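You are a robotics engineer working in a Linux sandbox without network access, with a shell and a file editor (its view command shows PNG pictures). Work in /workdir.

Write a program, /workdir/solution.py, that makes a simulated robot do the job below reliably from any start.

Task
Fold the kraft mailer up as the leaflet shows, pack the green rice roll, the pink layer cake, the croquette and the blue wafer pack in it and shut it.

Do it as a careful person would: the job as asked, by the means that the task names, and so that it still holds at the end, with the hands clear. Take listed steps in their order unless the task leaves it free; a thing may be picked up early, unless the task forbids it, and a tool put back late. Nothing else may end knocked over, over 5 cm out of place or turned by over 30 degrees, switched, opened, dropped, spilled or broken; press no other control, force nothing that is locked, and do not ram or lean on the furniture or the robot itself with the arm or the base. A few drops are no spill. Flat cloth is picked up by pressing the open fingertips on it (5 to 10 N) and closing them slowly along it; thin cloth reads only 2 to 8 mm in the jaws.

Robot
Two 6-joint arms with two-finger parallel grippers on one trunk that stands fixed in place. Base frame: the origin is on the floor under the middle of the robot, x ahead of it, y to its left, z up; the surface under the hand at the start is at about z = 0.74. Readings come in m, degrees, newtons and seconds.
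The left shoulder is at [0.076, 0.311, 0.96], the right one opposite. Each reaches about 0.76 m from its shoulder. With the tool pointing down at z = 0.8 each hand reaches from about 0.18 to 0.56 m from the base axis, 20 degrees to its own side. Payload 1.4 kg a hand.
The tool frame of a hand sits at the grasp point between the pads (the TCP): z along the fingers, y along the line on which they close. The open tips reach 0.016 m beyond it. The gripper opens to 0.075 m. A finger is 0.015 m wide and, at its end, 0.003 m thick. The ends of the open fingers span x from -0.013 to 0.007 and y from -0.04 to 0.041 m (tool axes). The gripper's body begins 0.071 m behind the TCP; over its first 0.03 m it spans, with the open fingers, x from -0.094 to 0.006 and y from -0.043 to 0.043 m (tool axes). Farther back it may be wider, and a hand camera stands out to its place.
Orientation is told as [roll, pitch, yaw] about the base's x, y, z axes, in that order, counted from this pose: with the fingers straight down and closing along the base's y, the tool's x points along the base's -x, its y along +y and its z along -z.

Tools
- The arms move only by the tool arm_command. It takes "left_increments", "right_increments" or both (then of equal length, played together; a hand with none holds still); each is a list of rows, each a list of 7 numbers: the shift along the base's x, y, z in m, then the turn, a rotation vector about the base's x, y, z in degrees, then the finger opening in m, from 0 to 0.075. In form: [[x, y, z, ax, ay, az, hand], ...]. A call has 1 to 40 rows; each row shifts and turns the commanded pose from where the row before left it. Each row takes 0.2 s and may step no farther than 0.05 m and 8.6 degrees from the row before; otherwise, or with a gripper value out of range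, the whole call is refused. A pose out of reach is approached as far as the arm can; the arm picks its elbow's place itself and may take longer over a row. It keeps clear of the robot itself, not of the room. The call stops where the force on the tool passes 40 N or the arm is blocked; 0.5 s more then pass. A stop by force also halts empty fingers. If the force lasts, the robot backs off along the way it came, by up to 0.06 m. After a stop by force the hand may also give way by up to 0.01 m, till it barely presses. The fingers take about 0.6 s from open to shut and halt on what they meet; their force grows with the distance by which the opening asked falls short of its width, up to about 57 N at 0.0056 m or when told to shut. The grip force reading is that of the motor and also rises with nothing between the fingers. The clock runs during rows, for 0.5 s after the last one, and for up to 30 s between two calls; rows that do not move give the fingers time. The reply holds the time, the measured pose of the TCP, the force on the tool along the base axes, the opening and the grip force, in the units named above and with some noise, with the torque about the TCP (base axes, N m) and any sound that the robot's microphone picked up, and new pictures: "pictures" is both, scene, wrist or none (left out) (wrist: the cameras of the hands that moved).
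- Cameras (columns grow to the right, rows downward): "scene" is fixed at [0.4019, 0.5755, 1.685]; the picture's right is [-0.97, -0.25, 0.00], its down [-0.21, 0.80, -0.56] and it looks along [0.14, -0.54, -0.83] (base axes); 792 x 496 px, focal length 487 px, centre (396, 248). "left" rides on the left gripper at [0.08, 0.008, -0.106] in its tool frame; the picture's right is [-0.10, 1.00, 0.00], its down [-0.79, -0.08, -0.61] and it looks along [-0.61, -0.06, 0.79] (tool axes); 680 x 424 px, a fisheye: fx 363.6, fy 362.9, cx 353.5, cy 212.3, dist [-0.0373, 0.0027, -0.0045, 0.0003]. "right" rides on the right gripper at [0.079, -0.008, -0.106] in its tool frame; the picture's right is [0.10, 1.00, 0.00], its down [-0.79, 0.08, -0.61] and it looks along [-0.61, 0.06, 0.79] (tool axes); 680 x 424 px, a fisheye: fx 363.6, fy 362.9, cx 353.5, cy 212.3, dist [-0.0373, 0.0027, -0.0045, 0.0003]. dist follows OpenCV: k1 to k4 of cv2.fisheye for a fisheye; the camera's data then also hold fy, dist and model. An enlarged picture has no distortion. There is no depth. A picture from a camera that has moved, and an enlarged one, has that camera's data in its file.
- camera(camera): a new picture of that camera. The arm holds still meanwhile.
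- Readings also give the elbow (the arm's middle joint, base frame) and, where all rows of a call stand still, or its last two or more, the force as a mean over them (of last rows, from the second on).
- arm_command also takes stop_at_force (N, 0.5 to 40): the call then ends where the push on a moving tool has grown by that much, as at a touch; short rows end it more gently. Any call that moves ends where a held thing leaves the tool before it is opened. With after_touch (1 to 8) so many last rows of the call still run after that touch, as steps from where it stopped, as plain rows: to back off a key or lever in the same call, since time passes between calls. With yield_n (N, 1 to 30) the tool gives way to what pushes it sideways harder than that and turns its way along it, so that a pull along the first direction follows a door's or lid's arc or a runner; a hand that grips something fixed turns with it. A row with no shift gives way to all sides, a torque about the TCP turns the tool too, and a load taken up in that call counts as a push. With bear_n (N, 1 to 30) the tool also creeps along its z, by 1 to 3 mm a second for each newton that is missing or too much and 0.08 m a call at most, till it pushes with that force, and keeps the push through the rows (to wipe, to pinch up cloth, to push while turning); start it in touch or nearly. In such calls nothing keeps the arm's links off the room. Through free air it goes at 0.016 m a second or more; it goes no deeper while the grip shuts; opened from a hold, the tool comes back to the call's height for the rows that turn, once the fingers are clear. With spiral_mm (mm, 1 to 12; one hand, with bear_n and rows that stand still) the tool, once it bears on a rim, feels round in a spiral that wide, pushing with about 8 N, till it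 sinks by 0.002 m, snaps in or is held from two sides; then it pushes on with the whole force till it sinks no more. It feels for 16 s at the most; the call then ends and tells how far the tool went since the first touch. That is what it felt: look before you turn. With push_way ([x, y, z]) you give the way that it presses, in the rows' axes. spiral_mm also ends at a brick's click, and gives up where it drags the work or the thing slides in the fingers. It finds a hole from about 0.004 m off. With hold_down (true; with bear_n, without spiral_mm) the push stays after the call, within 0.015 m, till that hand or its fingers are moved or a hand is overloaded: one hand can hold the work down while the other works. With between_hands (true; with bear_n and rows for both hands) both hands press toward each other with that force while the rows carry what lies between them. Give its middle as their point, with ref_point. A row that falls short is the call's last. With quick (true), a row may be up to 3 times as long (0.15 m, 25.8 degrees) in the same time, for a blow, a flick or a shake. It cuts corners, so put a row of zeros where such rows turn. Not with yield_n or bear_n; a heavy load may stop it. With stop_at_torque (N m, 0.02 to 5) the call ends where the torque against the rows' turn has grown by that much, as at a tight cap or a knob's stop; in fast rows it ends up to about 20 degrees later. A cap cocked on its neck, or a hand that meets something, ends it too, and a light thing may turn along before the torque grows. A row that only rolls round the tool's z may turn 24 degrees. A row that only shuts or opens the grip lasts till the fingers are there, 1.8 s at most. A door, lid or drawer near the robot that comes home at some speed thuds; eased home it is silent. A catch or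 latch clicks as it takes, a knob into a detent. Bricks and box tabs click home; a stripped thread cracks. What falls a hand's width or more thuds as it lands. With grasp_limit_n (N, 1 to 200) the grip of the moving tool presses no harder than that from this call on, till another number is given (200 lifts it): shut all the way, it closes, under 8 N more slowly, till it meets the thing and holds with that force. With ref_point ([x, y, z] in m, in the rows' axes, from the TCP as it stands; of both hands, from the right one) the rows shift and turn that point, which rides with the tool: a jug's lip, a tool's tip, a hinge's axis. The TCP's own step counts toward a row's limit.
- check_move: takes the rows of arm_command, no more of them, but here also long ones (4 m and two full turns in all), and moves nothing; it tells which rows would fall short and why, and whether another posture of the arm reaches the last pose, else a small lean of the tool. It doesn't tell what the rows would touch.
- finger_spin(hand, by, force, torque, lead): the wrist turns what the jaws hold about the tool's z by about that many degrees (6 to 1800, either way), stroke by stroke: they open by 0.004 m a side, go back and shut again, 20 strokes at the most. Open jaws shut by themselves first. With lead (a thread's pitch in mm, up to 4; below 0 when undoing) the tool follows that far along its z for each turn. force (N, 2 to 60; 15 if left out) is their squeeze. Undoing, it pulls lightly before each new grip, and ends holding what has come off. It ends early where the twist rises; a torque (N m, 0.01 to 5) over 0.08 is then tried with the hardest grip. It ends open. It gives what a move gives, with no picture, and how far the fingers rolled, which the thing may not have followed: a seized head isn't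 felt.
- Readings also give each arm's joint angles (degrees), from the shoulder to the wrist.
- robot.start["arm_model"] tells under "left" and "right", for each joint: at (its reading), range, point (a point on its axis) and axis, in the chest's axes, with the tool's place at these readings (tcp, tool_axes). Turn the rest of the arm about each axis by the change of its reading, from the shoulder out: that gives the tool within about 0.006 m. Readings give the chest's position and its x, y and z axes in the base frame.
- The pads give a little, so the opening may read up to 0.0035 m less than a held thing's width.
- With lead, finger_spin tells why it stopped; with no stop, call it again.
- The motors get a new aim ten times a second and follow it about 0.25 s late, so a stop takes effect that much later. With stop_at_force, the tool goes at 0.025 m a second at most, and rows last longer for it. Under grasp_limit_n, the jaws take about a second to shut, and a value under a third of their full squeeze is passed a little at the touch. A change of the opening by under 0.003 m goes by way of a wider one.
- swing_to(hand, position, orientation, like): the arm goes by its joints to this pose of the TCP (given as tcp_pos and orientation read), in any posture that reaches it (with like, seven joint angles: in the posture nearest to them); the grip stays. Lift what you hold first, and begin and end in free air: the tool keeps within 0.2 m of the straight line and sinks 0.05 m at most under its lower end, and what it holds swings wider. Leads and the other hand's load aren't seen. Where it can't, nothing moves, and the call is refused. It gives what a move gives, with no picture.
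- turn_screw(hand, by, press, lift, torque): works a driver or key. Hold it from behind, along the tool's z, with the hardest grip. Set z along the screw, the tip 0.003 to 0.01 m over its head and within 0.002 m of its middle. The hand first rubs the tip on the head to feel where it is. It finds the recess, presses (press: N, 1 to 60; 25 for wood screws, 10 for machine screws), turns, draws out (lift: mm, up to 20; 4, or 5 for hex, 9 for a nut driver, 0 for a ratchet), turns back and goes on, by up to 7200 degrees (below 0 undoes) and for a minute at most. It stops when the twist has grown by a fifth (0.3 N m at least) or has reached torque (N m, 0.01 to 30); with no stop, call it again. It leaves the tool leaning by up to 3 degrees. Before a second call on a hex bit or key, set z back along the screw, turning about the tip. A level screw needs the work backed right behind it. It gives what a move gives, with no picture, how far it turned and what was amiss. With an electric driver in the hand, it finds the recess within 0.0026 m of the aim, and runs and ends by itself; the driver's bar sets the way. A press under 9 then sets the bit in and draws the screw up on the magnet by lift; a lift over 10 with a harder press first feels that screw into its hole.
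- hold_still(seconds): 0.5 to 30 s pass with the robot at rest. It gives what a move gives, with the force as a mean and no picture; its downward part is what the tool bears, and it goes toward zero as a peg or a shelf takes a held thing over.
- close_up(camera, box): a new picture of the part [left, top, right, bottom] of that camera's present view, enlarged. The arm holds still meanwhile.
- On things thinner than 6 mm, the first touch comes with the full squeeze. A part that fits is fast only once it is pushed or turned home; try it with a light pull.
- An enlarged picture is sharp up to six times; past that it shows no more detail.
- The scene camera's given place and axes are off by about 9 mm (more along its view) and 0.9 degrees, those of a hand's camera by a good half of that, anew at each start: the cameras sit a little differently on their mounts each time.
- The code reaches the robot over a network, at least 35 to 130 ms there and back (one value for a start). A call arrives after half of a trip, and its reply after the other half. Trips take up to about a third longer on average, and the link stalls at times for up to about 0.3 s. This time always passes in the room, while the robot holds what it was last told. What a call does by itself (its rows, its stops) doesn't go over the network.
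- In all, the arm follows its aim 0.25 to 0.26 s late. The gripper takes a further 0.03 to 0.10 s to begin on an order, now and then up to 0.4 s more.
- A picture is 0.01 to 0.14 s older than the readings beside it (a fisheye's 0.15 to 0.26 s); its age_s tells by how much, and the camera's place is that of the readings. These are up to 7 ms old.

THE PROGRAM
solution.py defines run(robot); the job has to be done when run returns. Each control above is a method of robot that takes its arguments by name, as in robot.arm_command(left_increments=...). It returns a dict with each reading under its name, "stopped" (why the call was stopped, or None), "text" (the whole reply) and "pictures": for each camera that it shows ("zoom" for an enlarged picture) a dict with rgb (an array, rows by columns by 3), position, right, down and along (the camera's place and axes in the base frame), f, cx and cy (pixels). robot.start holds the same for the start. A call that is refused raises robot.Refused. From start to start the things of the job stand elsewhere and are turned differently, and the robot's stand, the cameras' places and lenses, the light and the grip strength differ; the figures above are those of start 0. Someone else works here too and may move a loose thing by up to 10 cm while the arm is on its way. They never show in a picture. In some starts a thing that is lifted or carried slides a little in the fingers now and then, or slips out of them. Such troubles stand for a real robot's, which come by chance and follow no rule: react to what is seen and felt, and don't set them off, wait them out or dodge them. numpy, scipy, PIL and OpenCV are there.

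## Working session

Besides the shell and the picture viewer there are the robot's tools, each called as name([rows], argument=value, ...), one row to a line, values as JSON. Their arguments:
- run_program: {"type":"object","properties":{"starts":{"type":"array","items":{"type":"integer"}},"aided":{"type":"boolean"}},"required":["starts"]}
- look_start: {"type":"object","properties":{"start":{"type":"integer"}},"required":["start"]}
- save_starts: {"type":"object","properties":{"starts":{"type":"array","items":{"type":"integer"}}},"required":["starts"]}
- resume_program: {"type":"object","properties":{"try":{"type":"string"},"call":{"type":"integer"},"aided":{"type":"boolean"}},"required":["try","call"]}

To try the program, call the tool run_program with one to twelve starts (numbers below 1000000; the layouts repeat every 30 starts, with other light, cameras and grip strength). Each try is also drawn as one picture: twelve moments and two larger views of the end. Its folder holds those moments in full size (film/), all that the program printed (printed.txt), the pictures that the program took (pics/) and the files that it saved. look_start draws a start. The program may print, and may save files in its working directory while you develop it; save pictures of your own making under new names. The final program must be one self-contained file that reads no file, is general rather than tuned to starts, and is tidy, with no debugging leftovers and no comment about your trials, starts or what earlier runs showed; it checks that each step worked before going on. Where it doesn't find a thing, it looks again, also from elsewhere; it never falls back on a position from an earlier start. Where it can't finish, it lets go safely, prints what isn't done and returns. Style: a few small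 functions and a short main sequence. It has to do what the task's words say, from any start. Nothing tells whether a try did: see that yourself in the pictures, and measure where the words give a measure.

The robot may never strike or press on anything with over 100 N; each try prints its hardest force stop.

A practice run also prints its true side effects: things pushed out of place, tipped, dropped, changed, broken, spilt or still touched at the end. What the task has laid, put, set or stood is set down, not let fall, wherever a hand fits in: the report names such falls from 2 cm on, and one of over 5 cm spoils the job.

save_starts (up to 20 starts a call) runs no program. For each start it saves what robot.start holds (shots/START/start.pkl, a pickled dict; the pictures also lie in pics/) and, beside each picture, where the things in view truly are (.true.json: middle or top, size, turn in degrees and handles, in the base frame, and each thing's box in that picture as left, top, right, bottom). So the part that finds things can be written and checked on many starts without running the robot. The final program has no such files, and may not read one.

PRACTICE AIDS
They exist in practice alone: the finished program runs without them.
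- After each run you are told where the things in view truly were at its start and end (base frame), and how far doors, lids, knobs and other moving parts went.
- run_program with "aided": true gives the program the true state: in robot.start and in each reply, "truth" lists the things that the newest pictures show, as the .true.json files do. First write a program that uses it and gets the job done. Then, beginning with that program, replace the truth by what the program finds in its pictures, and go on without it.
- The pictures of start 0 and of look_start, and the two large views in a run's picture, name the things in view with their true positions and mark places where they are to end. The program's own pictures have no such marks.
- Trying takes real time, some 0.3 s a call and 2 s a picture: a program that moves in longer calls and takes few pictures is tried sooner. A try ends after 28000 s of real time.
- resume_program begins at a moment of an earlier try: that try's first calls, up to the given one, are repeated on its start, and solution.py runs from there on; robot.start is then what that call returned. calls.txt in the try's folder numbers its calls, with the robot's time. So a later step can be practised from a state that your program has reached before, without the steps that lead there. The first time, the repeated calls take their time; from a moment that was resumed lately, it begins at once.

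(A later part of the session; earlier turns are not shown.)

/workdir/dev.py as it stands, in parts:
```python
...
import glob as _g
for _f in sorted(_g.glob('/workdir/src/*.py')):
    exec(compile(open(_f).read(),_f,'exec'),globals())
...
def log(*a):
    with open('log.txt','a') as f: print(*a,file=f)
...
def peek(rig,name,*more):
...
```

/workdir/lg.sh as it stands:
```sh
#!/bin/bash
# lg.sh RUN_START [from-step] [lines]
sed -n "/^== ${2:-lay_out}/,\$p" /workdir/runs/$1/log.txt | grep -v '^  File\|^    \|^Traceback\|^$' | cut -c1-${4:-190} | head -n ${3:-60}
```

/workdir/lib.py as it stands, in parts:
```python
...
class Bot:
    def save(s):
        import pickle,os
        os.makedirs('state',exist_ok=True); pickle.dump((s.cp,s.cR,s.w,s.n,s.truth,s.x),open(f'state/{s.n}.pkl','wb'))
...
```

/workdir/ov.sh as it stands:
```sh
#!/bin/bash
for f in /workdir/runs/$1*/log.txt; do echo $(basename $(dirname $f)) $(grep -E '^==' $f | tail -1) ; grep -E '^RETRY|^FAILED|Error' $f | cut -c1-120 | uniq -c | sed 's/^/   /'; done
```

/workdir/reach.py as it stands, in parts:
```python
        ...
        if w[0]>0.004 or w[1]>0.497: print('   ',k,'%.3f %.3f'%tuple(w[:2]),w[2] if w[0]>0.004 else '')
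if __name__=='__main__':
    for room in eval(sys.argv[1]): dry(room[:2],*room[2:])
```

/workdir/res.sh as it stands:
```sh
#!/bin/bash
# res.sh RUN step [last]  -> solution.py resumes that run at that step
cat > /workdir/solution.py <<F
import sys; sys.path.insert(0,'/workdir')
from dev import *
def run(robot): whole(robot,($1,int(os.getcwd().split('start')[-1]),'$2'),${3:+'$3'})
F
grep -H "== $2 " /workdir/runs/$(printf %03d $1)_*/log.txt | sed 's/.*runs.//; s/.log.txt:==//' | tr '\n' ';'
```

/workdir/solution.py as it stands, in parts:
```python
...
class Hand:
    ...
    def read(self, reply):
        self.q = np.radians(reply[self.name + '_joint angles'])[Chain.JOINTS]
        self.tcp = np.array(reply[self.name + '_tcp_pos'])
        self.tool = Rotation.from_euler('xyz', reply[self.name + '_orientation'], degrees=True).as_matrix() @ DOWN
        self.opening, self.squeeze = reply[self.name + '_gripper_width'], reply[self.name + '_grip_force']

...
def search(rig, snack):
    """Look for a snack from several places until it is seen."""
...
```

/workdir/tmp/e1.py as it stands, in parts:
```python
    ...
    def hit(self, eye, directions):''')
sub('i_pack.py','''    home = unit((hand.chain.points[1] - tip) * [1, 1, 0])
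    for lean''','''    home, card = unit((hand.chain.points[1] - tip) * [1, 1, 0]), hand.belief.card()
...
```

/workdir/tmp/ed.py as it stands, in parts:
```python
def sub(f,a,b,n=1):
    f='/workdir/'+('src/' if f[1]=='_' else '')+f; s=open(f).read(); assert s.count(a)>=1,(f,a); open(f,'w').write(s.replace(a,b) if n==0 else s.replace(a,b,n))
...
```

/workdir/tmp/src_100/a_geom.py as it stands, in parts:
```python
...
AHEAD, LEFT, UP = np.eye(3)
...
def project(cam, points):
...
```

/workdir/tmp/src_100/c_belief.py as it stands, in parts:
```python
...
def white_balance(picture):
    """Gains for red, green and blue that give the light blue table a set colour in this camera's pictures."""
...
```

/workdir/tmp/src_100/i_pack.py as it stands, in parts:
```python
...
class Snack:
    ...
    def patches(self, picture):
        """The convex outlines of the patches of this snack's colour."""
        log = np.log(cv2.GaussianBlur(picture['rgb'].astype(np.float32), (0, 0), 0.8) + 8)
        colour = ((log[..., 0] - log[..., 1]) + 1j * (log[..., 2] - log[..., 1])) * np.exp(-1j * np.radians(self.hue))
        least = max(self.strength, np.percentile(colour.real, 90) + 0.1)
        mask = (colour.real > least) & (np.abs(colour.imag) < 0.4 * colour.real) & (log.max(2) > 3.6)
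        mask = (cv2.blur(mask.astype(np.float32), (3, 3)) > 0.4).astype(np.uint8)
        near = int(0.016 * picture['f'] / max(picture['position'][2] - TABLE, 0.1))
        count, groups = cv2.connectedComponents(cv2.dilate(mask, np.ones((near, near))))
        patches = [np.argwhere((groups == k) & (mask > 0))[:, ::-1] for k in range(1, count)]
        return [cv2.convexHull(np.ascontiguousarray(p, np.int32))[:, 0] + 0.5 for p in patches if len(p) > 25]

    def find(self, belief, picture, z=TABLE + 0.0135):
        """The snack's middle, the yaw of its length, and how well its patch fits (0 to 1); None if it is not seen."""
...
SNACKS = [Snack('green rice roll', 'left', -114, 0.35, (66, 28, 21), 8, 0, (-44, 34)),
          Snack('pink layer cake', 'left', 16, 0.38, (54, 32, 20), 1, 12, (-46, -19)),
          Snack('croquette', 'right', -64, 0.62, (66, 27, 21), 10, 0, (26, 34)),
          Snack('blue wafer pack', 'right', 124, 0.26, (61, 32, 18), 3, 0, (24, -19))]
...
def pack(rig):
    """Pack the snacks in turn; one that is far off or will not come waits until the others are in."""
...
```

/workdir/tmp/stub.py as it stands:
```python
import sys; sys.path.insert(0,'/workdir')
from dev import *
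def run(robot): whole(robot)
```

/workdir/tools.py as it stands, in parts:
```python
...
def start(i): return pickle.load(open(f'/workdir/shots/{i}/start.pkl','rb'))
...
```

resume_program(try="097_start57", call=182, aided=true)

```text
start 57: the program ran to its end; ended at 702 s after 309 calls; force stops 0; side effects: none; picture: runs/100_start57/film.png
truly, at the start (base frame, m): kraft mailer middle [0.353, -0.127, 0.741], turned -105.0 degrees; green rice roll middle [0.494, 0.23, 0.754], turned 62.0 degrees; kraft mailer inside top [0.357, -0.128, 0.742], turned -105.0 degrees; pink layer cake middle [0.426, 0.273, 0.754], turned 53.0 degrees; croquette middle [0.434, -0.468, 0.754], turned -102.0 degrees; blue wafer pack middle [0.513, -0.481, 0.753], turned -93.0 degrees; snack tray middle [0.46, 0.251, 0.745], turned 58.0 degrees; guava juice bottle middle [0.35, 0.74, 0.794], turned -115.0 degrees; kraft mailer right inner wall middle [0.303, -0.309, 0.741], turned to 0.0 degrees (shut 90.0, open 0.0); kraft mailer right wall top middle [0.312, -0.278, 0.741], turned to 0.0 degrees (shut 90.0, open 0.0); snack tray middle [0.473, -0.474, 0.745], turned -99.0 degrees; kraft mailer right outer wall middle [0.321, -0.246, 0.741], turned to -0.0 degrees (shut 90.0, open 0.0); kraft mailer right front ear middle [0.238, -0.215, 0.741], turned to -0.0 degrees (shut 90.0, open 0.0); mango juice bottle middle [0.35, 0.82, 0.794], turned -90.0 degrees; melon juice bottle middle [0.44, 0.82, 0.794], turned -140.0 degrees; kraft mailer right back ear middle [0.407, -0.261, 0.741], turned to 0.0 degrees (shut 90.0, open 0.0)
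truly, at the end (base frame, m): kraft mailer left wall top middle [0.431, 0.065, 0.803], turned to 88.1 degrees (shut 90.0, open 0.0); kraft mailer right wall top middle [0.425, -0.114, 0.803], turned to 87.3 degrees (shut 90.0, open 0.0); snack tray middle [0.463, 0.241, 0.745], turned 58.0 degrees; kraft mailer right front ear middle [0.39, -0.113, 0.773], turned to 89.5 degrees (shut 90.0, open 0.0); kraft mailer left outer wall middle [0.431, 0.067, 0.772], turned to 89.6 degrees (shut 90.0, open 0.0); kraft mailer right outer wall middle [0.424, -0.117, 0.772], turned to 89.6 degrees (shut 90.0, open 0.0); kraft mailer left inner wall middle [0.431, 0.062, 0.773], turned to 91.3 degrees (shut 90.0, open 0.0); kraft mailer right inner wall middle [0.425, -0.111, 0.773], turned to 92.0 degrees (shut 90.0, open 0.0); kraft mailer lid middle [0.429, -0.025, 0.801], turned to 91.7 degrees (shut 90.0, open 0.0); kraft mailer front wall middle [0.367, -0.022, 0.772], turned to 85.0 degrees (shut 90.0, open 0.0); kraft mailer tuck flap middle [0.372, -0.022, 0.771], turned to 87.7 degrees (shut 90.0, open 0.0); snack tray middle [0.473, -0.474, 0.745], turned -99.0 degrees
truly, parts that move: kraft mailer right inner wall turns from 90 (shut) to 0 (open) degrees: 0 at the start, 0 to 108.7 on the way, 92 at the end; kraft mailer right wall top turns from 90 (shut) to 0 (open) degrees: 0 at the start, -0.1 to 88.5 on the way, 87.3 at the end; kraft mailer right outer wall turns from 90 (shut) to 0 (open) degrees: -0 at the start, -0 to 89.8 on the way, 89.6 at the end; kraft mailer right front ear turns from 90 (shut) to 0 (open) degrees: -0 at the start, -80.1 to 168.6 on the way, 89.5 at the end; kraft mailer right back ear turns from 90 (shut) to 0 (open) degrees: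 0 at the start, -8.1 to 172 on the way, 89.6 at the end; kraft mailer right lid wing turns from 90 (shut) to 0 (open) degrees: 0 at the start, 0 to 172.1 on the way, 103.2 at the end; kraft mailer back wall turns from 90 (shut) to 0 (open) degrees: -0 at the start, -0 to 142 on the way, 90.4 at the end; kraft mailer lid turns from 90 (shut) to 0 (open) degrees: -0 at the start, -4.9 to 91.7 on the way, 91.7 at the end
DONE
```

```bash
cd /workdir; ./ov.sh 100; ./lg.sh 100_start57 first_side 14 170 | tail -9; ./res.sh 97 pack
```

```text
100_start57 == end 491
207 peek E(411,-114,-100) T-E(-9,-9,4) oL 86/1 tL 91/-2 iL 10/-0 beR 92/90 | tip [-67. -15.  48.] aim [-65. -15.  52.] F [-0. -0.  1.] back B None Fr None 90
212 peek E(411,-114,-100) T-E(-6,-8,2) feL 90/93 oL 89/1 tL 89/-2 iL 80/-0 | tip [-78. -10.  20.] aim [-89. -15.  13.] F [-2. -2.  1.] B 91.1 Fr 90.1 rolled
  ! 215  heard: click, click
217 peek E(411,-114,-100) T-E(-6,-8,1) oL 90/1 tL 88/-2 iL 92/-0 | tip [-83. -11.  16.] aim [-89. -15.  10.] F [-2. -3. 16.] 0.0063 2
== second_side 220
222 r92 0.99 E(407,-120,-100) T-E(-4,0,0) feR 87/89 beR 86/90
231 peek E(407,-120,-100) T-E(-3,2,-1) beL 90/101 oR 9/2 tR 7/-2 iR 6/0 | tip [199. -14.  10.] aim [196. -15.  12.] F [2. 1. 0.] back B 91.1 Fr 90.1 88.5
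237 peek E(407,-120,-100) T-E(-3,2,-1) beL 90/101 feR 90/89 beR 90/90 oR 89/2 tR 83/-2 iR 11/0 | tip [ 66. -16.  51.] aim [ 65. -15.  52.] F [0. 0. 2.] back B None Fr 90.
242 peek E(407,-120,-100) T-E(-2,2,-1) oR 90/2 tR 75/-2 iR 101/0 | tip [ 85. -11.  19.] aim [ 89. -15.  13.] F [ 0. -2.  3.] B 90.5 Fr 90.1 rolled
097_start30 pack 270;097_start34 pack 268;097_start35 pack 270;097_start47 pack 273;097_start51 pack 265;097_start52 pack 276;097_start53 pack 273;097_start55 pack 278;097_start59 pack 268;
```

```bash
cd /workdir; cat > build.py <<'E'
"""src/*.py -> solution.py without the development lines"""
import glob,re,ast,sys
parts=[]
for f in sorted(glob.glob('/workdir/src/*.py')):
    parts.append('\n'.join(l for l in open(f).read().split('\n') if not l.rstrip().endswith('#D')).strip('\n'))
s='\n\n\n'.join(parts)+'\n'
s=re.sub(r'\n{4,}','\n\n\n',s); ast.parse(s)
assert 'peek(' not in s and not re.search(r'(?<![.\w])log\(',s)
out=sys.argv[1] if sys.argv[1:] else '/workdir/solution.py'
open(out,'w').write(s); print(len(s.split('\n')),'lines; longest',max(map(len,s.split('\n'))))
E
python build.py; python -m pyflakes solution.py 2>&1 | head; cp -r src tmp/src_100
```

```text
1850 lines; longest 128
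python3.13: No module named pyflakes
```

run_program(starts=[60,65,77], aided=false)

```text
start 60: the program ran to its end; ended at 711 s after 456 calls; force stops 0; side effects: none; picture: runs/101_start60/film.png
truly, at the start (base frame, m): kraft mailer middle [0.464, -0.024, 0.741], turned 63.0 degrees; green rice roll middle [0.519, 0.379, 0.754], turned -67.0 degrees; kraft mailer inside top [0.461, -0.022, 0.742], turned 63.0 degrees; pink layer cake middle [0.595, 0.405, 0.754], turned -76.0 degrees; croquette middle [0.605, -0.408, 0.754], turned 52.0 degrees; blue wafer pack middle [0.539, -0.363, 0.753], turned 61.0 degrees; kraft mailer left back ear middle [0.335, -0.087, 0.741], turned to 0.0 degrees (shut 90.0, open 0.0); kraft mailer left inner wall middle [0.379, -0.193, 0.741], turned to 0.0 degrees (shut 90.0, open 0.0); kraft mailer left wall top middle [0.394, -0.163, 0.741], turned to 0.0 degrees (shut 90.0, open 0.0); kraft mailer left outer wall middle [0.409, -0.134, 0.741], turned to -0.0 degrees (shut 90.0, open 0.0); kraft mailer left lid wing middle [0.257, -0.039, 0.741], turned to 0.0 degrees (shut 90.0, open 0.0); snack tray middle [0.557, 0.392, 0.745], turned -71.0 degrees; kraft mailer back wall middle [0.385, 0.016, 0.741], turned to -0.0 degrees (shut 90.0, open 0.0); kraft mailer left front ear middle [0.491, -0.166, 0.741], turned to -0.0 degrees (shut 90.0, open 0.0); kraft mailer lid middle [0.306, 0.056, 0.741], turned to -0.0 degrees (shut 90.0, open 0.0); kraft mailer tuck flap middle [0.231, 0.094, 0.741], turned to -0.0 degrees (shut 90.0, open 0.0)
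truly, at the end (base frame, m): kraft mailer left wall top middle [0.452, 0.085, 0.803], turned to 87.5 degrees (shut 90.0, open 0.0); kraft mailer right wall top middle [0.449, -0.094, 0.803], turned to 87.5 degrees (shut 90.0, open 0.0); kraft mailer left front ear middle [0.416, 0.085, 0.773], turned to 89.6 degrees (shut 90.0, open 0.0); kraft mailer right front ear middle [0.414, -0.094, 0.773], turned to 89.5 degrees (shut 90.0, open 0.0); kraft mailer left outer wall middle [0.452, 0.087, 0.772], turned to 89.6 degrees (shut 90.0, open 0.0); kraft mailer right outer wall middle [0.449, -0.097, 0.772], turned to 89.6 degrees (shut 90.0, open 0.0); kraft mailer left inner wall middle [0.452, 0.082, 0.773], turned to 92.0 degrees (shut 90.0, open 0.0); kraft mailer right inner wall middle [0.449, -0.092, 0.773], turned to 91.8 degrees (shut 90.0, open 0.0); kraft mailer right lid wing middle [0.448, -0.083, 0.779], turned to 103.2 degrees (shut 90.0, open 0.0); kraft mailer lid middle [0.45, -0.005, 0.801], turned to 90.3 degrees (shut 90.0, open 0.0); kraft mailer front wall middle [0.389, -0.004, 0.771], turned to 84.1 degrees (shut 90.0, open 0.0); kraft mailer tuck flap middle [0.394, -0.004, 0.772], turned to 89.1 degrees (shut 90.0, open 0.0); snack tray middle [0.558, 0.392, 0.745], turned -71.0 degrees; snack tray middle [0.573, -0.386, 0.745], turned 55.0 degrees
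truly, parts that move: kraft mailer left back ear turns from 90 (shut) to 0 (open) degrees: 0 at the start, -4.4 to 172 on the way, 89.6 at the end; kraft mailer left inner wall turns from 90 (shut) to 0 (open) degrees: 0 at the start, -0.1 to 105.4 on the way, 92 at the end; kraft mailer left wall top turns from 90 (shut) to 0 (open) degrees: 0 at the start, -0.1 to 88.3 on the way, 87.5 at the end; kraft mailer left outer wall turns from 90 (shut) to 0 (open) degrees: -0 at the start, -0 to 89.8 on the way, 89.6 at the end; kraft mailer left lid wing turns from 90 (shut) to 0 (open) degrees: 0 at the start, -0.2 to 102.1 on the way, 88.9 at the end; kraft mailer back wall turns from 90 (shut) to 0 (open) degrees: -0 at the start, -0.9 to 139.9 on the way, 91.2 at the end; kraft mailer left front ear turns from 90 (shut) to 0 (open) degrees: -0 at the start, -77.2 to 170 on the way, 89.6 at the end; kraft mailer lid turns from 90 (shut) to 0 (open) degrees: -0 at the start, -2.4 to 90.8 on the way, 90.3 at the end
The mailer is folded, packed and shut.

start 65: the program ran to its end; ended at 722 s after 445 calls; force stops 0; side effects: none; picture: runs/101_start65/film.png
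truly, at the start (base frame, m): kraft mailer middle [0.485, -0.148, 0.741], turned 88.0 degrees; green rice roll middle [0.448, 0.245, 0.754], turned -73.0 degrees; kraft mailer inside top [0.481, -0.148, 0.742], turned 88.0 degrees; pink layer cake middle [0.526, 0.262, 0.754], turned -82.0 degrees; croquette middle [0.335, -0.493, 0.754], turned -105.0 degrees; blue wafer pack middle [0.413, -0.51, 0.753], turned -96.0 degrees; kraft mailer right lid wing middle [0.31, -0.036, 0.741], turned to 0.0 degrees (shut 90.0, open 0.0); kraft mailer right back ear middle [0.401, -0.03, 0.741], turned to 0.0 degrees (shut 90.0, open 0.0); kraft mailer left lid wing middle [0.303, -0.25, 0.741], turned to 0.0 degrees (shut 90.0, open 0.0); kraft mailer left back ear middle [0.394, -0.261, 0.741], turned to 0.0 degrees (shut 90.0, open 0.0); kraft mailer lid middle [0.308, -0.143, 0.741], turned to -0.0 degrees (shut 90.0, open 0.0); kraft mailer tuck flap middle [0.223, -0.14, 0.741], turned to -0.0 degrees (shut 90.0, open 0.0); kraft mailer back wall middle [0.396, -0.145, 0.741], turned to -0.0 degrees (shut 90.0, open 0.0); kraft mailer right inner wall middle [0.49, 0.041, 0.741], turned to 0.0 degrees (shut 90.0, open 0.0); kraft mailer right wall top middle [0.489, 0.008, 0.741], turned to 0.0 degrees (shut 90.0, open 0.0); kraft mailer right outer wall middle [0.488, -0.025, 0.741], turned to -0.0 degrees (shut 90.0, open 0.0)
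truly, at the end (base frame, m): kraft mailer right wall top middle [0.435, -0.094, 0.803], turned to 87.8 degrees (shut 90.0, open 0.0); kraft mailer left wall top middle [0.442, 0.086, 0.803], turned to 88.2 degrees (shut 90.0, open 0.0); kraft mailer right front ear middle [0.4, -0.092, 0.773], turned to 89.5 degrees (shut 90.0, open 0.0); kraft mailer left front ear middle [0.407, 0.087, 0.773], turned to 89.6 degrees (shut 90.0, open 0.0); snack tray middle [0.487, 0.253, 0.745], turned -77.0 degrees; kraft mailer right outer wall middle [0.435, -0.096, 0.772], turned to 89.6 degrees (shut 90.0, open 0.0); kraft mailer right inner wall middle [0.435, -0.091, 0.773], turned to 91.6 degrees (shut 90.0, open 0.0); kraft mailer left outer wall middle [0.442, 0.088, 0.772], turned to 89.6 degrees (shut 90.0, open 0.0); kraft mailer left inner wall middle [0.442, 0.083, 0.773], turned to 91.1 degrees (shut 90.0, open 0.0); kraft mailer lid middle [0.44, -0.004, 0.801], turned to 91.8 degrees (shut 90.0, open 0.0); kraft mailer front wall middle [0.378, -0.002, 0.771], turned to 84.1 degrees (shut 90.0, open 0.0); kraft mailer tuck flap middle [0.383, -0.002, 0.771], turned to 87.7 degrees (shut 90.0, open 0.0); snack tray middle [0.373, -0.501, 0.745], turned -102.0 degrees
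truly, parts that move: kraft mailer right lid wing turns from 90 (shut) to 0 (open) degrees: 0 at the start, 0 to 172.1 on the way, 103.2 at the end; kraft mailer right back ear turns from 90 (shut) to 0 (open) degrees: 0 at the start, -13.4 to 172 on the way, 89.6 at the end; kraft mailer left lid wing turns from 90 (shut) to 0 (open) degrees: 0 at the start, 0 to 107.8 on the way, 89.1 at the end; kraft mailer left back ear turns from 90 (shut) to 0 (open) degrees: 0 at the start, -13.4 to 166.3 on the way, 89.5 at the end; kraft mailer lid turns from 90 (shut) to 0 (open) degrees: -0 at the start, -9.3 to 91.8 on the way, 91.8 at the end; kraft mailer tuck flap turns from 90 (shut) to 0 (open) degrees: -0 at the start, -0 to 114.5 on the way, 87.7 at the end; kraft mailer back wall turns from 90 (shut) to 0 (open) degrees: -0 at the start, -0 to 144.6 on the way, 90.3 at the end; kraft mailer right inner wall turns from 90 (shut) to 0 (open) degrees: 0 at the start, -0.1 to 106.9 on the way, 91.6 at the end
The mailer is folded, packed and shut.

start 77: the program ran to its end; ended at 841 s after 582 calls; force stops 0; side effects: none; picture: runs/101_start77/film.png
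truly, at the start (base frame, m): kraft mailer middle [0.462, -0.105, 0.741], turned -123.0 degrees; green rice roll middle [0.652, 0.244, 0.754], turned 35.0 degrees; kraft mailer inside top [0.465, -0.107, 0.742], turned -123.0 degrees; pink layer cake middle [0.611, 0.312, 0.754], turned 26.0 degrees; croquette middle [0.503, -0.493, 0.754], turned 1.0 degrees; blue wafer pack middle [0.498, -0.413, 0.753], turned 10.0 degrees; kraft mailer right front ear middle [0.325, -0.153, 0.741], turned to -0.0 degrees (shut 90.0, open 0.0); kraft mailer right wall top middle [0.375, -0.235, 0.741], turned to 0.0 degrees (shut 90.0, open 0.0); kraft mailer right outer wall middle [0.394, -0.207, 0.741], turned to -0.0 degrees (shut 90.0, open 0.0); kraft mailer right inner wall middle [0.357, -0.262, 0.741], turned to 0.0 degrees (shut 90.0, open 0.0); kraft mailer front wall middle [0.388, -0.056, 0.741], turned to 0.0 degrees (shut 90.0, open 0.0); kraft mailer right back ear middle [0.471, -0.249, 0.741], turned to 0.0 degrees (shut 90.0, open 0.0); kraft mailer back wall middle [0.536, -0.154, 0.741], turned to -0.0 degrees (shut 90.0, open 0.0); guava juice bottle middle [0.5, 0.79, 0.794], turned -115.0 degrees; kraft mailer left front ear middle [0.452, 0.04, 0.741], turned to -0.0 degrees (shut 90.0, open 0.0); snack tray middle [0.631, 0.278, 0.745], turned 31.0 degrees
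truly, at the end (base frame, m): kraft mailer middle [0.452, -0.019, 0.741], turned -83.0 degrees; green rice roll middle [0.456, 0.019, 0.752], turned -83.0 degrees; kraft mailer inside top [0.456, -0.019, 0.742], turned -83.0 degrees; pink layer cake middle [0.612, 0.31, 0.754], turned 26.0 degrees; croquette middle [0.497, -0.045, 0.752], turned 94.0 degrees; blue wafer pack middle [0.437, -0.042, 0.751], turned 108.0 degrees; kraft mailer left lid wing middle [0.497, 0.093, 0.861], turned to 0.6 degrees (shut 90.0, open 0.0); kraft mailer left wall top middle [0.442, 0.07, 0.803], turned to 88.7 degrees (shut 90.0, open 0.0); kraft mailer right lid wing middle [0.521, -0.119, 0.861], turned to 0.6 degrees (shut 90.0, open 0.0); kraft mailer right wall top middle [0.463, -0.109, 0.803], turned to 87.7 degrees (shut 90.0, open 0.0); kraft mailer right front ear middle [0.43, -0.112, 0.771], turned to 89.5 degrees (shut 90.0, open 0.0); kraft mailer left outer wall middle [0.442, 0.072, 0.772], turned to 89.6 degrees (shut 90.0, open 0.0); kraft mailer left inner wall middle [0.442, 0.067, 0.773], turned to 90.8 degrees (shut 90.0, open 0.0); kraft mailer right outer wall middle [0.463, -0.111, 0.772], turned to 89.6 degrees (shut 90.0, open 0.0); kraft mailer right inner wall middle [0.462, -0.106, 0.773], turned to 92.4 degrees (shut 90.0, open 0.0); kraft mailer tuck flap middle [0.51, -0.013, 0.945], turned to -1.0 degrees (shut 90.0, open 0.0)
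truly, parts that move: kraft mailer right front ear turns from 90 (shut) to 0 (open) degrees: -0 at the start, -80 to 169.3 on the way, 89.5 at the end; kraft mailer right wall top turns from 90 (shut) to 0 (open) degrees: 0 at the start, -0.1 to 88.3 on the way, 87.7 at the end; kraft mailer right outer wall turns from 90 (shut) to 0 (open) degrees: -0 at the start, -0.4 to 90 on the way, 89.6 at the end; kraft mailer right inner wall turns from 90 (shut) to 0 (open) degrees: 0 at the start, -0.1 to 107.5 on the way, 92.4 at the end; kraft mailer front wall turns from 90 (shut) to 0 (open) degrees: 0 at the start, 0 to 164.3 on the way, 89.7 at the end; kraft mailer right back ear turns from 90 (shut) to 0 (open) degrees: 0 at the start, -7.4 to 172 on the way, 89.5 at the end; kraft mailer back wall turns from 90 (shut) to 0 (open) degrees: -0 at the start, -0.9 to 141.6 on the way, 90.8 at the end; kraft mailer left front ear turns from 90 (shut) to 0 (open) degrees: -0 at the start, -80 to 171 on the way, 89.6 at the end
Stopped: the pink layer cake could not be packed. Not done: pack, return trays, right wing, left wing, tuck in, shut lid
```

```bash
cd /workdir; cp solution.py tmp/sol_101.py; ls runs/101_start77; wc -l runs/101_start77/calls.txt; sed -n '300,345p' runs/101_start77/calls.txt | cut -c1-110; ls runs/101_start77/pics | grep png | tail -60 | tr '\n' ' '
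```

```text
calls.txt
film
film.png
pics
printed.txt
solution.py
582 runs/101_start77/calls.txt
300 502.3 s hold_still
301 502.4 s camera
302 504.0 s arm_command
303 505.0 s hold_still
304 505.1 s camera
305 505.9 s arm_command
306 506.9 s hold_still
307 507.0 s camera
308 508.4 s arm_command
309 511.8 s arm_command
310 513.1 s arm_command
311 513.9 s arm_command
312 516.8 s arm_command
313 517.9 s hold_still
314 517.9 s camera
315 518.0 s camera
316 519.8 s arm_command
317 521.8 s arm_command
318 522.8 s hold_still
319 522.9 s camera
320 523.8 s arm_command
321 525.3 s arm_command
322 526.7 s arm_command
323 527.8 s arm_command
324 529.0 s arm_command
325 530.3 s arm_command
326 531.3 s arm_command
327 532.2 s arm_command
328 533.3 s hold_still
329 533.3 s camera
330 534.3 s arm_command
331 536.0 s arm_command
332 539.0 s arm_command
333 540.0 s hold_still
334 540.1 s camera
335 540.2 s camera
336 542.9 s arm_command
337 544.0 s hold_still
338 544.0 s camera
339 544.8 s arm_command
340 546.2 s arm_command
341 547.2 s hold_still
342 547.3 s camera
343 548.2 s arm_command
344 549.2 s hold_still
345 549.3 s camera
447_left.png 448_scene.png 451_left.png 456_left.png 457_scene.png 460_left.png 470_left.png 471_right.png 472_scene.png 473_left.png 474_right.png 477_left.png 478_scene.png 481_left.png 485_left.png 490_left.png 491_scene.png 494_left.png 498_left.png 503_left.png 504_scene.png 507_left.png 512_left.png 513_scene.png 516_left.png 521_left.png 522_scene.png 525_left.png 530_left.png 531_scene.png 534_left.png 544_left.png 545_right.png 546_scene.png 547_left.png 548_right.png 551_left.png 552_scene.png 555_left.png 560_left.png 561_scene.png 564_left.png 569_left.png 570_scene.png 573_left.png 577_left.png 582_left.png 583_scene.png 586_left.png 590_left.png 595_left.png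 596_scene.png 599_left.png 603_left.png 608_left.png 609_scene.png 612_left.png 622_left.png 623_right.png 624_scene.png 
```

```bash
cd /workdir; python - <<'E'
from PIL import Image
ims=[Image.open(f'runs/101_start77/pics/{n}.png').convert('RGB').resize((510,318)) for n in ('477_left','481_left','485_left','478_scene')]
o=Image.new('RGB',(1020,636))
for k,i in enumerate(ims): o.paste(i,(510*(k%2),318*(k//2)))
o.save('tmp/v.png')
E
```

```text
(no output)
```

View /workdir/tmp/v.png

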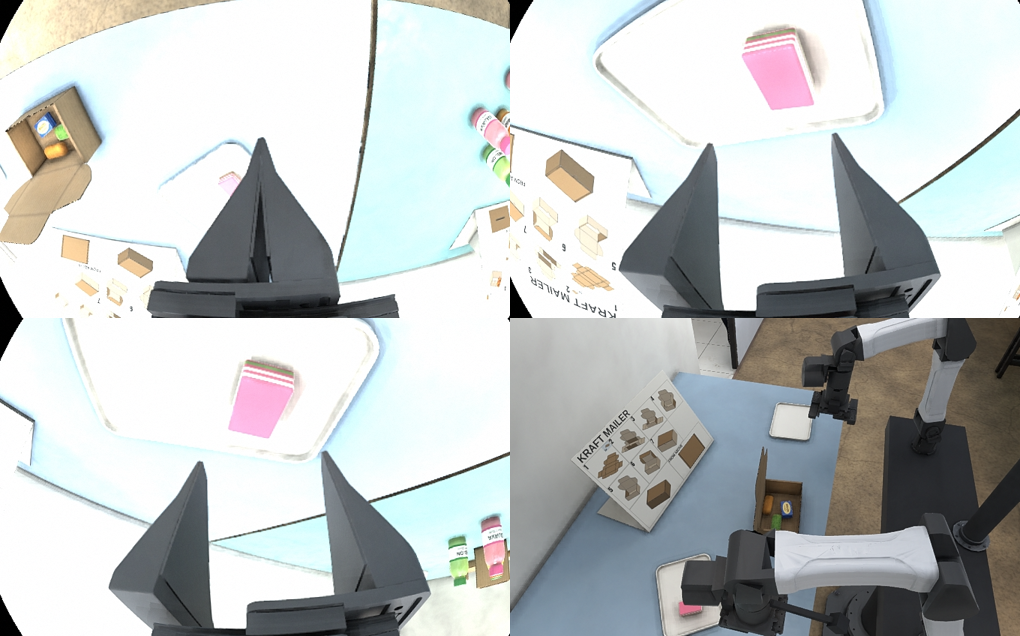

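```bash
cd /workdir; cat > tmp/t.py <<'E'
import sys,json; sys.path.insert(0,'/workdir')
from dev import *
def load(d,n):
    j=json.load(open(f'{d}/pics/{n}.json')); p={k:(np.array(v) if isinstance(v,list) else v) for k,v in j.items()}; p['rgb']=np.array(Image.open(f'{d}/pics/{n}.png').convert('RGB')); return p
if __name__=='__main__':
    d='runs/101_start77'; print(sorted(os.listdir(d+'/pics'))[:8])
    p=load(d,'000_left'); print(p.keys()); g=white_balance(p); print('gains',g.round(2).tolist(), 'sat',(p['rgb'].max(2)>=254).mean())
    for n,(x,y) in (('481_left',(355,100)),('485_left',(345,125)),('477_left',(305,243))):
        p=load(d,n); c=p['rgb'][y-2:y+3,x-2:x+3].mean((0,1)); l=np.log(c*g+8); z=(l[0]-l[1])+1j*(l[2]-l[1]); print(n,c,c*g,abs(z),np.degrees(np.angle(z)),'sat',(p['rgb'].max(2)>=254).mean())
        p['rgb']=np.clip(p['rgb']*g+0.5,0,255).astype(np.uint8); print([(len(q),q.mean(0)) for q in SNACKS[1].patches(p)])
E
python tmp/t.py
```

```text
['000_left.json', '000_left.png', '000_right.json', '000_right.png', '000_scene.json', '000_scene.png', '004_left.json', '004_left.png']
dict_keys(['position', 'right', 'down', 'along', 'f', 'cx', 'cy', 'fy', 'dist', 'model', 'age_s', 'rgb'])
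gains [0.6, 0.59, 0.65] sat 0.6331333240843507
481_left [254.6 171.4 212.8] [153.  101.7 138.8] 0.4816412066036975 37.19936301732082 sat 0.6850860155382907
[(14, array([363.4,  88.5]))]
485_left [254.6 182.6 226.2] [153.  108.4 147.6] 0.43553220372802315 41.81044940050632 sat 0.6860051331853496
[(15, array([359.3,  80.4])), (14, array([655.9, 308.9]))]
477_left [254.1 237.3 254. ] [152.7 140.8 165.7] 0.17247616572391264 63.519521127159145 sat 0.6643555771365149
[(9, array([645.3, 160.2])), (11, array([672.4, 192. ]))]
```

```bash
cd /workdir; cat > tmp/expo.py <<'E'
import sys,glob; sys.path.insert(0,'/workdir')
from dev import *
rows=[]
for f in sorted(glob.glob('shots/*/start.pkl'),key=lambda f:int(f.split('/')[1])):
    s=pickle.load(open(f,'rb'))
    for c,p in s['pictures'].items(): rows.append((int(f.split('/')[1]),c[0],round(float((p['rgb'].max(2)>=254).mean()),2),white_balance(p).round(2).tolist()))
print(len(rows)); rows.sort(key=lambda r:np.mean(r[3]))
print(*rows[:10],'...',*rows[-5:],sep='\n')
E
python tmp/expo.py; ls shots | wc -l
```

```text
90
(26, 'r', 0.05, [0.76, 0.73, 0.71])
(23, 'l', 0.06, [0.77, 0.79, 0.81])
(26, 's', 0.01, [0.81, 0.8, 0.8])
(15, 'l', 0.0, [0.83, 0.84, 0.83])
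(11, 'r', 0.02, [0.85, 0.84, 0.83])
(12, 'l', 0.04, [0.85, 0.83, 0.84])
(1, 'l', 0.01, [0.84, 0.87, 0.89])
(16, 'l', 0.0, [0.91, 0.87, 0.83])
(14, 'l', 0.02, [0.92, 0.86, 0.84])
(10, 's', 0.1, [0.95, 0.88, 0.83])
...
(10, 'r', 0.02, [1.24, 1.19, 1.15])
(2, 'l', 0.0, [1.19, 1.29, 1.27])
(10, 'l', 0.0, [1.35, 1.24, 1.18])
(17, 'r', 0.0, [1.29, 1.26, 1.29])
(1, 's', 0.0, [1.29, 1.32, 1.33])
30
```

save_starts(starts=[200,201,202,203,204,205,206,207,208,209,210,211,212,213,214,215,216,217,218,219])

```text
shots/200: start.pkl, pics/000_scene.true.json, pics/000_right.true.json, pics/000_left.true.json
shots/201: start.pkl, pics/000_scene.true.json, pics/000_right.true.json, pics/000_left.true.json
shots/202: start.pkl, pics/000_scene.true.json, pics/000_right.true.json, pics/000_left.true.json
shots/203: start.pkl, pics/000_scene.true.json, pics/000_right.true.json, pics/000_left.true.json
shots/204: start.pkl, pics/000_scene.true.json, pics/000_right.true.json, pics/000_left.true.json
shots/205: start.pkl, pics/000_scene.true.json, pics/000_right.true.json, pics/000_left.true.json
shots/206: start.pkl, pics/000_scene.true.json, pics/000_right.true.json, pics/000_left.true.json
shots/207: start.pkl, pics/000_scene.true.json, pics/000_right.true.json, pics/000_left.true.json
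shots/208: start.pkl, pics/000_scene.true.json, pics/000_right.true.json, pics/000_left.true.json
shots/209: start.pkl, pics/000_scene.true.json, pics/000_right.true.json, pics/000_left.true.json
shots/210: start.pkl, pics/000_scene.true.json, pics/000_right.true.json, pics/000_left.true.json
shots/211: start.pkl, pics/000_scene.true.json, pics/000_right.true.json, pics/000_left.true.json
shots/212: start.pkl, pics/000_scene.true.json, pics/000_right.true.json, pics/000_left.true.json
shots/213: start.pkl, pics/000_scene.true.json, pics/000_right.true.json, pics/000_left.true.json
shots/214: start.pkl, pics/000_scene.true.json, pics/000_right.true.json, pics/000_left.true.json
shots/215: start.pkl, pics/000_scene.true.json, pics/000_right.true.json, pics/000_left.true.json
shots/216: start.pkl, pics/000_scene.true.json, pics/000_right.true.json, pics/000_left.true.json
shots/217: start.pkl, pics/000_scene.true.json, pics/000_right.true.json, pics/000_left.true.json
shots/218: start.pkl, pics/000_scene.true.json, pics/000_right.true.json, pics/000_left.true.json
shots/219: start.pkl, pics/000_scene.true.json, pics/000_right.true.json, pics/000_left.true.json
```

```bash
cd /workdir; python tmp/expo.py | head -8; cat > tmp/t2.py <<'E'
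import sys,glob; sys.path.insert(0,'/workdir'); sys.path.insert(0,'/workdir/tmp')
from t import *
ims=[Image.open(f).convert('RGB').resize((400,250)) for f in ('runs/101_start77/pics/000_left.png','runs/101_start77/pics/000_right.png','runs/101_start77/pics/004_left.png','shots/17/pics/000_left.png')]
o=Image.new('RGB',(800,500))
for k,i in enumerate(ims): o.paste(i,(400*(k%2),250*(k//2)))
o.save('tmp/v.png')
E
python tmp/t2.py
```

```text
150
(215, 'l', 0.23, [0.76, 0.7, 0.66])
(26, 'r', 0.05, [0.76, 0.73, 0.71])
(23, 'l', 0.06, [0.77, 0.79, 0.81])
(26, 's', 0.01, [0.81, 0.8, 0.8])
(15, 'l', 0.0, [0.83, 0.84, 0.83])
(11, 'r', 0.02, [0.85, 0.84, 0.83])
(12, 'l', 0.04, [0.85, 0.83, 0.84])
```

View /workdir/tmp/v.png

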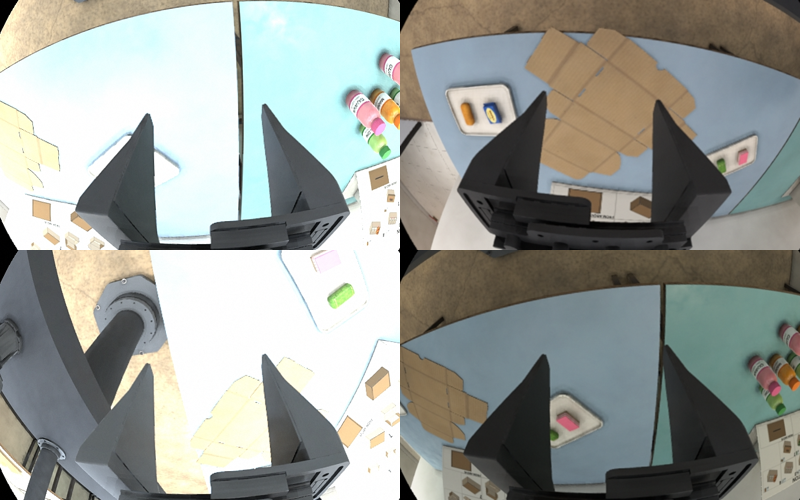

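```bash
cd /workdir; cat > tmp/hue.py <<'E'
import sys,glob,re; sys.path.insert(0,'/workdir')
from dev import *
S={s.name:s for s in SNACKS}; out={}
for d in sorted(glob.glob('runs/097_start*')+glob.glob('runs/100_start*')):
    try: rig=pickle.load(open(d+'/ck/pack.pkl','rb'))[0]
    except FileNotFoundError: continue
    for f in sorted(glob.glob(d+'/rec/*.pkl'))[rig and 260:]:
        r=pickle.load(open(f,'rb'))
        if r['call']!='camera' or r['kw']['camera']=='scene': continue
        cam=r['kw']['camera']; p=r['pictures'][cam]
        for t in r['truth']:
            if t['name'] in S and S[t['name']].hand==cam and abs(t['centre'][1])>0.2 and np.linalg.norm(p['position']-t['centre'])<0.2 and t['centre'][2]<0.76:
                x,y=project(p,np.array(t['centre'])+UP*0.009).astype(int)
                if not(20<x<660 and 20<y<400): continue
                for e in (0.7,1,1.6,2.0):
                    raw=np.clip(p['rgb']*rig.gains[cam]*e,0,255); tab=np.clip(np.array([133,151,166])*e,0,255); q=raw*np.array([133,151,166])/tab
                    l=np.log(q[y-22:y+22,x-22:x+22]+8).reshape(-1,3); z=(l[:,0]-l[:,1])+1j*(l[:,2]-l[:,1]); z=z*np.exp(-1j*np.radians(S[t['name']].hue)); z=z[z.real>np.percentile(z.real,60)]
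                    z=np.median(z.real)+1j*np.median(z.imag); out.setdefault((t['name'][:5],e),[]).append((S[t['name']].hue+np.degrees(np.angle(z)),abs(z)))
for k,v in sorted(out.items()): v=np.array(v); print(k,len(v),'hue',np.percentile(v[:,0],[5,50,95]).round(),'strength',np.percentile(v[:,1],[5,50,95]).round(2).tolist())
E
python tmp/hue.py
```

```text
('blue ', 0.7) 27 hue [126. 282. 293.] strength [0.03, 0.39, 0.52]
('blue ', 1) 27 hue [126. 282. 293.] strength [0.03, 0.39, 0.52]
('blue ', 1.6) 27 hue [ 90. 209. 274.] strength [0.04, 0.18, 0.49]
('blue ', 2.0) 27 hue [131. 143. 238.] strength [0.15, 0.38, 0.73]
('croqu', 0.7) 20 hue [-65. -63. -61.] strength [0.8, 0.87, 0.92]
('croqu', 1) 20 hue [-65. -63. -61.] strength [0.8, 0.87, 0.92]
('croqu', 1.6) 20 hue [-83. -67. -60.] strength [0.73, 0.79, 0.88]
('croqu', 2.0) 20 hue [-102.  -91.  -69.] strength [0.59, 0.71, 0.77]
('green', 0.7) 24 hue [-116. -115. -109.] strength [0.7, 0.77, 0.86]
('green', 1) 24 hue [-116. -115. -109.] strength [0.7, 0.77, 0.86]
('green', 1.6) 24 hue [-117. -116. -110.] strength [0.66, 0.74, 0.83]
('green', 2.0) 24 hue [-127. -125. -120.] strength [0.68, 0.77, 0.85]
('pink ', 0.7) 33 hue [14. 16. 20.] strength [0.62, 0.72, 0.9]
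('pink ', 1) 33 hue [14. 16. 20.] strength [0.62, 0.72, 0.9]
('pink ', 1.6) 33 hue [18. 23. 40.] strength [0.42, 0.57, 0.76]
('pink ', 2.0) 33 hue [31. 52. 88.] strength [0.22, 0.35, 0.55]
```

```bash
cd /workdir/tmp; python - <<'E'
from ed import *
sub('i_pack.py',"'left', 16, 0.38,","'left', 28, 0.34,")
sub('i_pack.py',"'right', -64, 0.62,","'right', -68, 0.62,")
sub('i_pack.py',"np.abs(colour.imag) < 0.4 * colour.real","np.abs(colour.imag) < 0.44 * colour.real")
E
cd ..; cat > tmp/t2.py <<'E'
import sys,glob; sys.path.insert(0,'/workdir'); sys.path.insert(0,'/workdir/tmp')
from t import *
class B:
    def camera(s,p): return p,None
d='runs/101_start77'; g=white_balance(load(d,'000_left'))
for n in (477,481,485,490,494,498,503,507):
    p=load(d,f'{n}_left'); p['rgb']=np.clip(p['rgb']*g+0.5,0,255).astype(np.uint8); s=SNACKS[1].find(B(),p); print(n,s and (s[0]*1000,round(s[1]),round(s[2],2)))
# regression on the aided runs
S={s.name:s for s in SNACKS}; out={}
for d in sorted(glob.glob('runs/097_start*')):
    try: rig=pickle.load(open(d+'/ck/pack.pkl','rb'))[0]
    except FileNotFoundError: continue
    for f in sorted(glob.glob(d+'/rec/*.pkl'))[260:400:2]:
        r=pickle.load(open(f,'rb'))
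        if r['call']!='camera': continue
        cam=r['kw']['camera']; p=dict(r['pictures'][cam]); p['rgb']=np.clip(p['rgb']*rig.gains[cam]+0.5,0,255).astype(np.uint8); T={t['name']:t for t in r['truth']}
        for s in SNACKS:
            if cam not in(s.hand,'scene'): continue
            z=s.find(B(),p); t=T.get(s.name); k=out.setdefault(s.name,[0,0,0,[]])
            if z and t and np.linalg.norm(z[0][:2]-t['centre'][:2])<0.05: k[0]+=1; k[3].append(z[2])
            elif z and t and t['centre'][2]<0.76 or z and not t: k[1]+=1
            elif t: k[2]+=1
for n,k in out.items(): print(n,'found',k[0],'false',k[1],'missed',k[2],'fit',np.percentile(k[3],[10,50]).round(2).tolist())
E
python tmp/t2.py
```

```text
477 None
481 (array([612.7, 305.9, 753.5]), 25, np.float64(0.94))
485 (array([610.8, 307.4, 753.5]), 26, np.float64(0.94))
490 None
494 (array([612.3, 305.6, 753.5]), 25, np.float64(0.95))
498 (array([611.5, 306.9, 753.5]), 26, np.float64(0.95))
503 None
507 (array([612. , 305.8, 753.5]), 26, np.float64(0.93))
croquette found 46 false 0 missed 26 fit [0.67, 0.86]
blue wafer pack found 41 false 0 missed 29 fit [0.62, 0.88]
green rice roll found 51 false 1 missed 29 fit [0.63, 0.89]
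pink layer cake found 59 false 0 missed 22 fit [0.71, 0.91]
```

```bash
cd /workdir; cp tmp/stub.py solution.py
```

```text
(no output)
```

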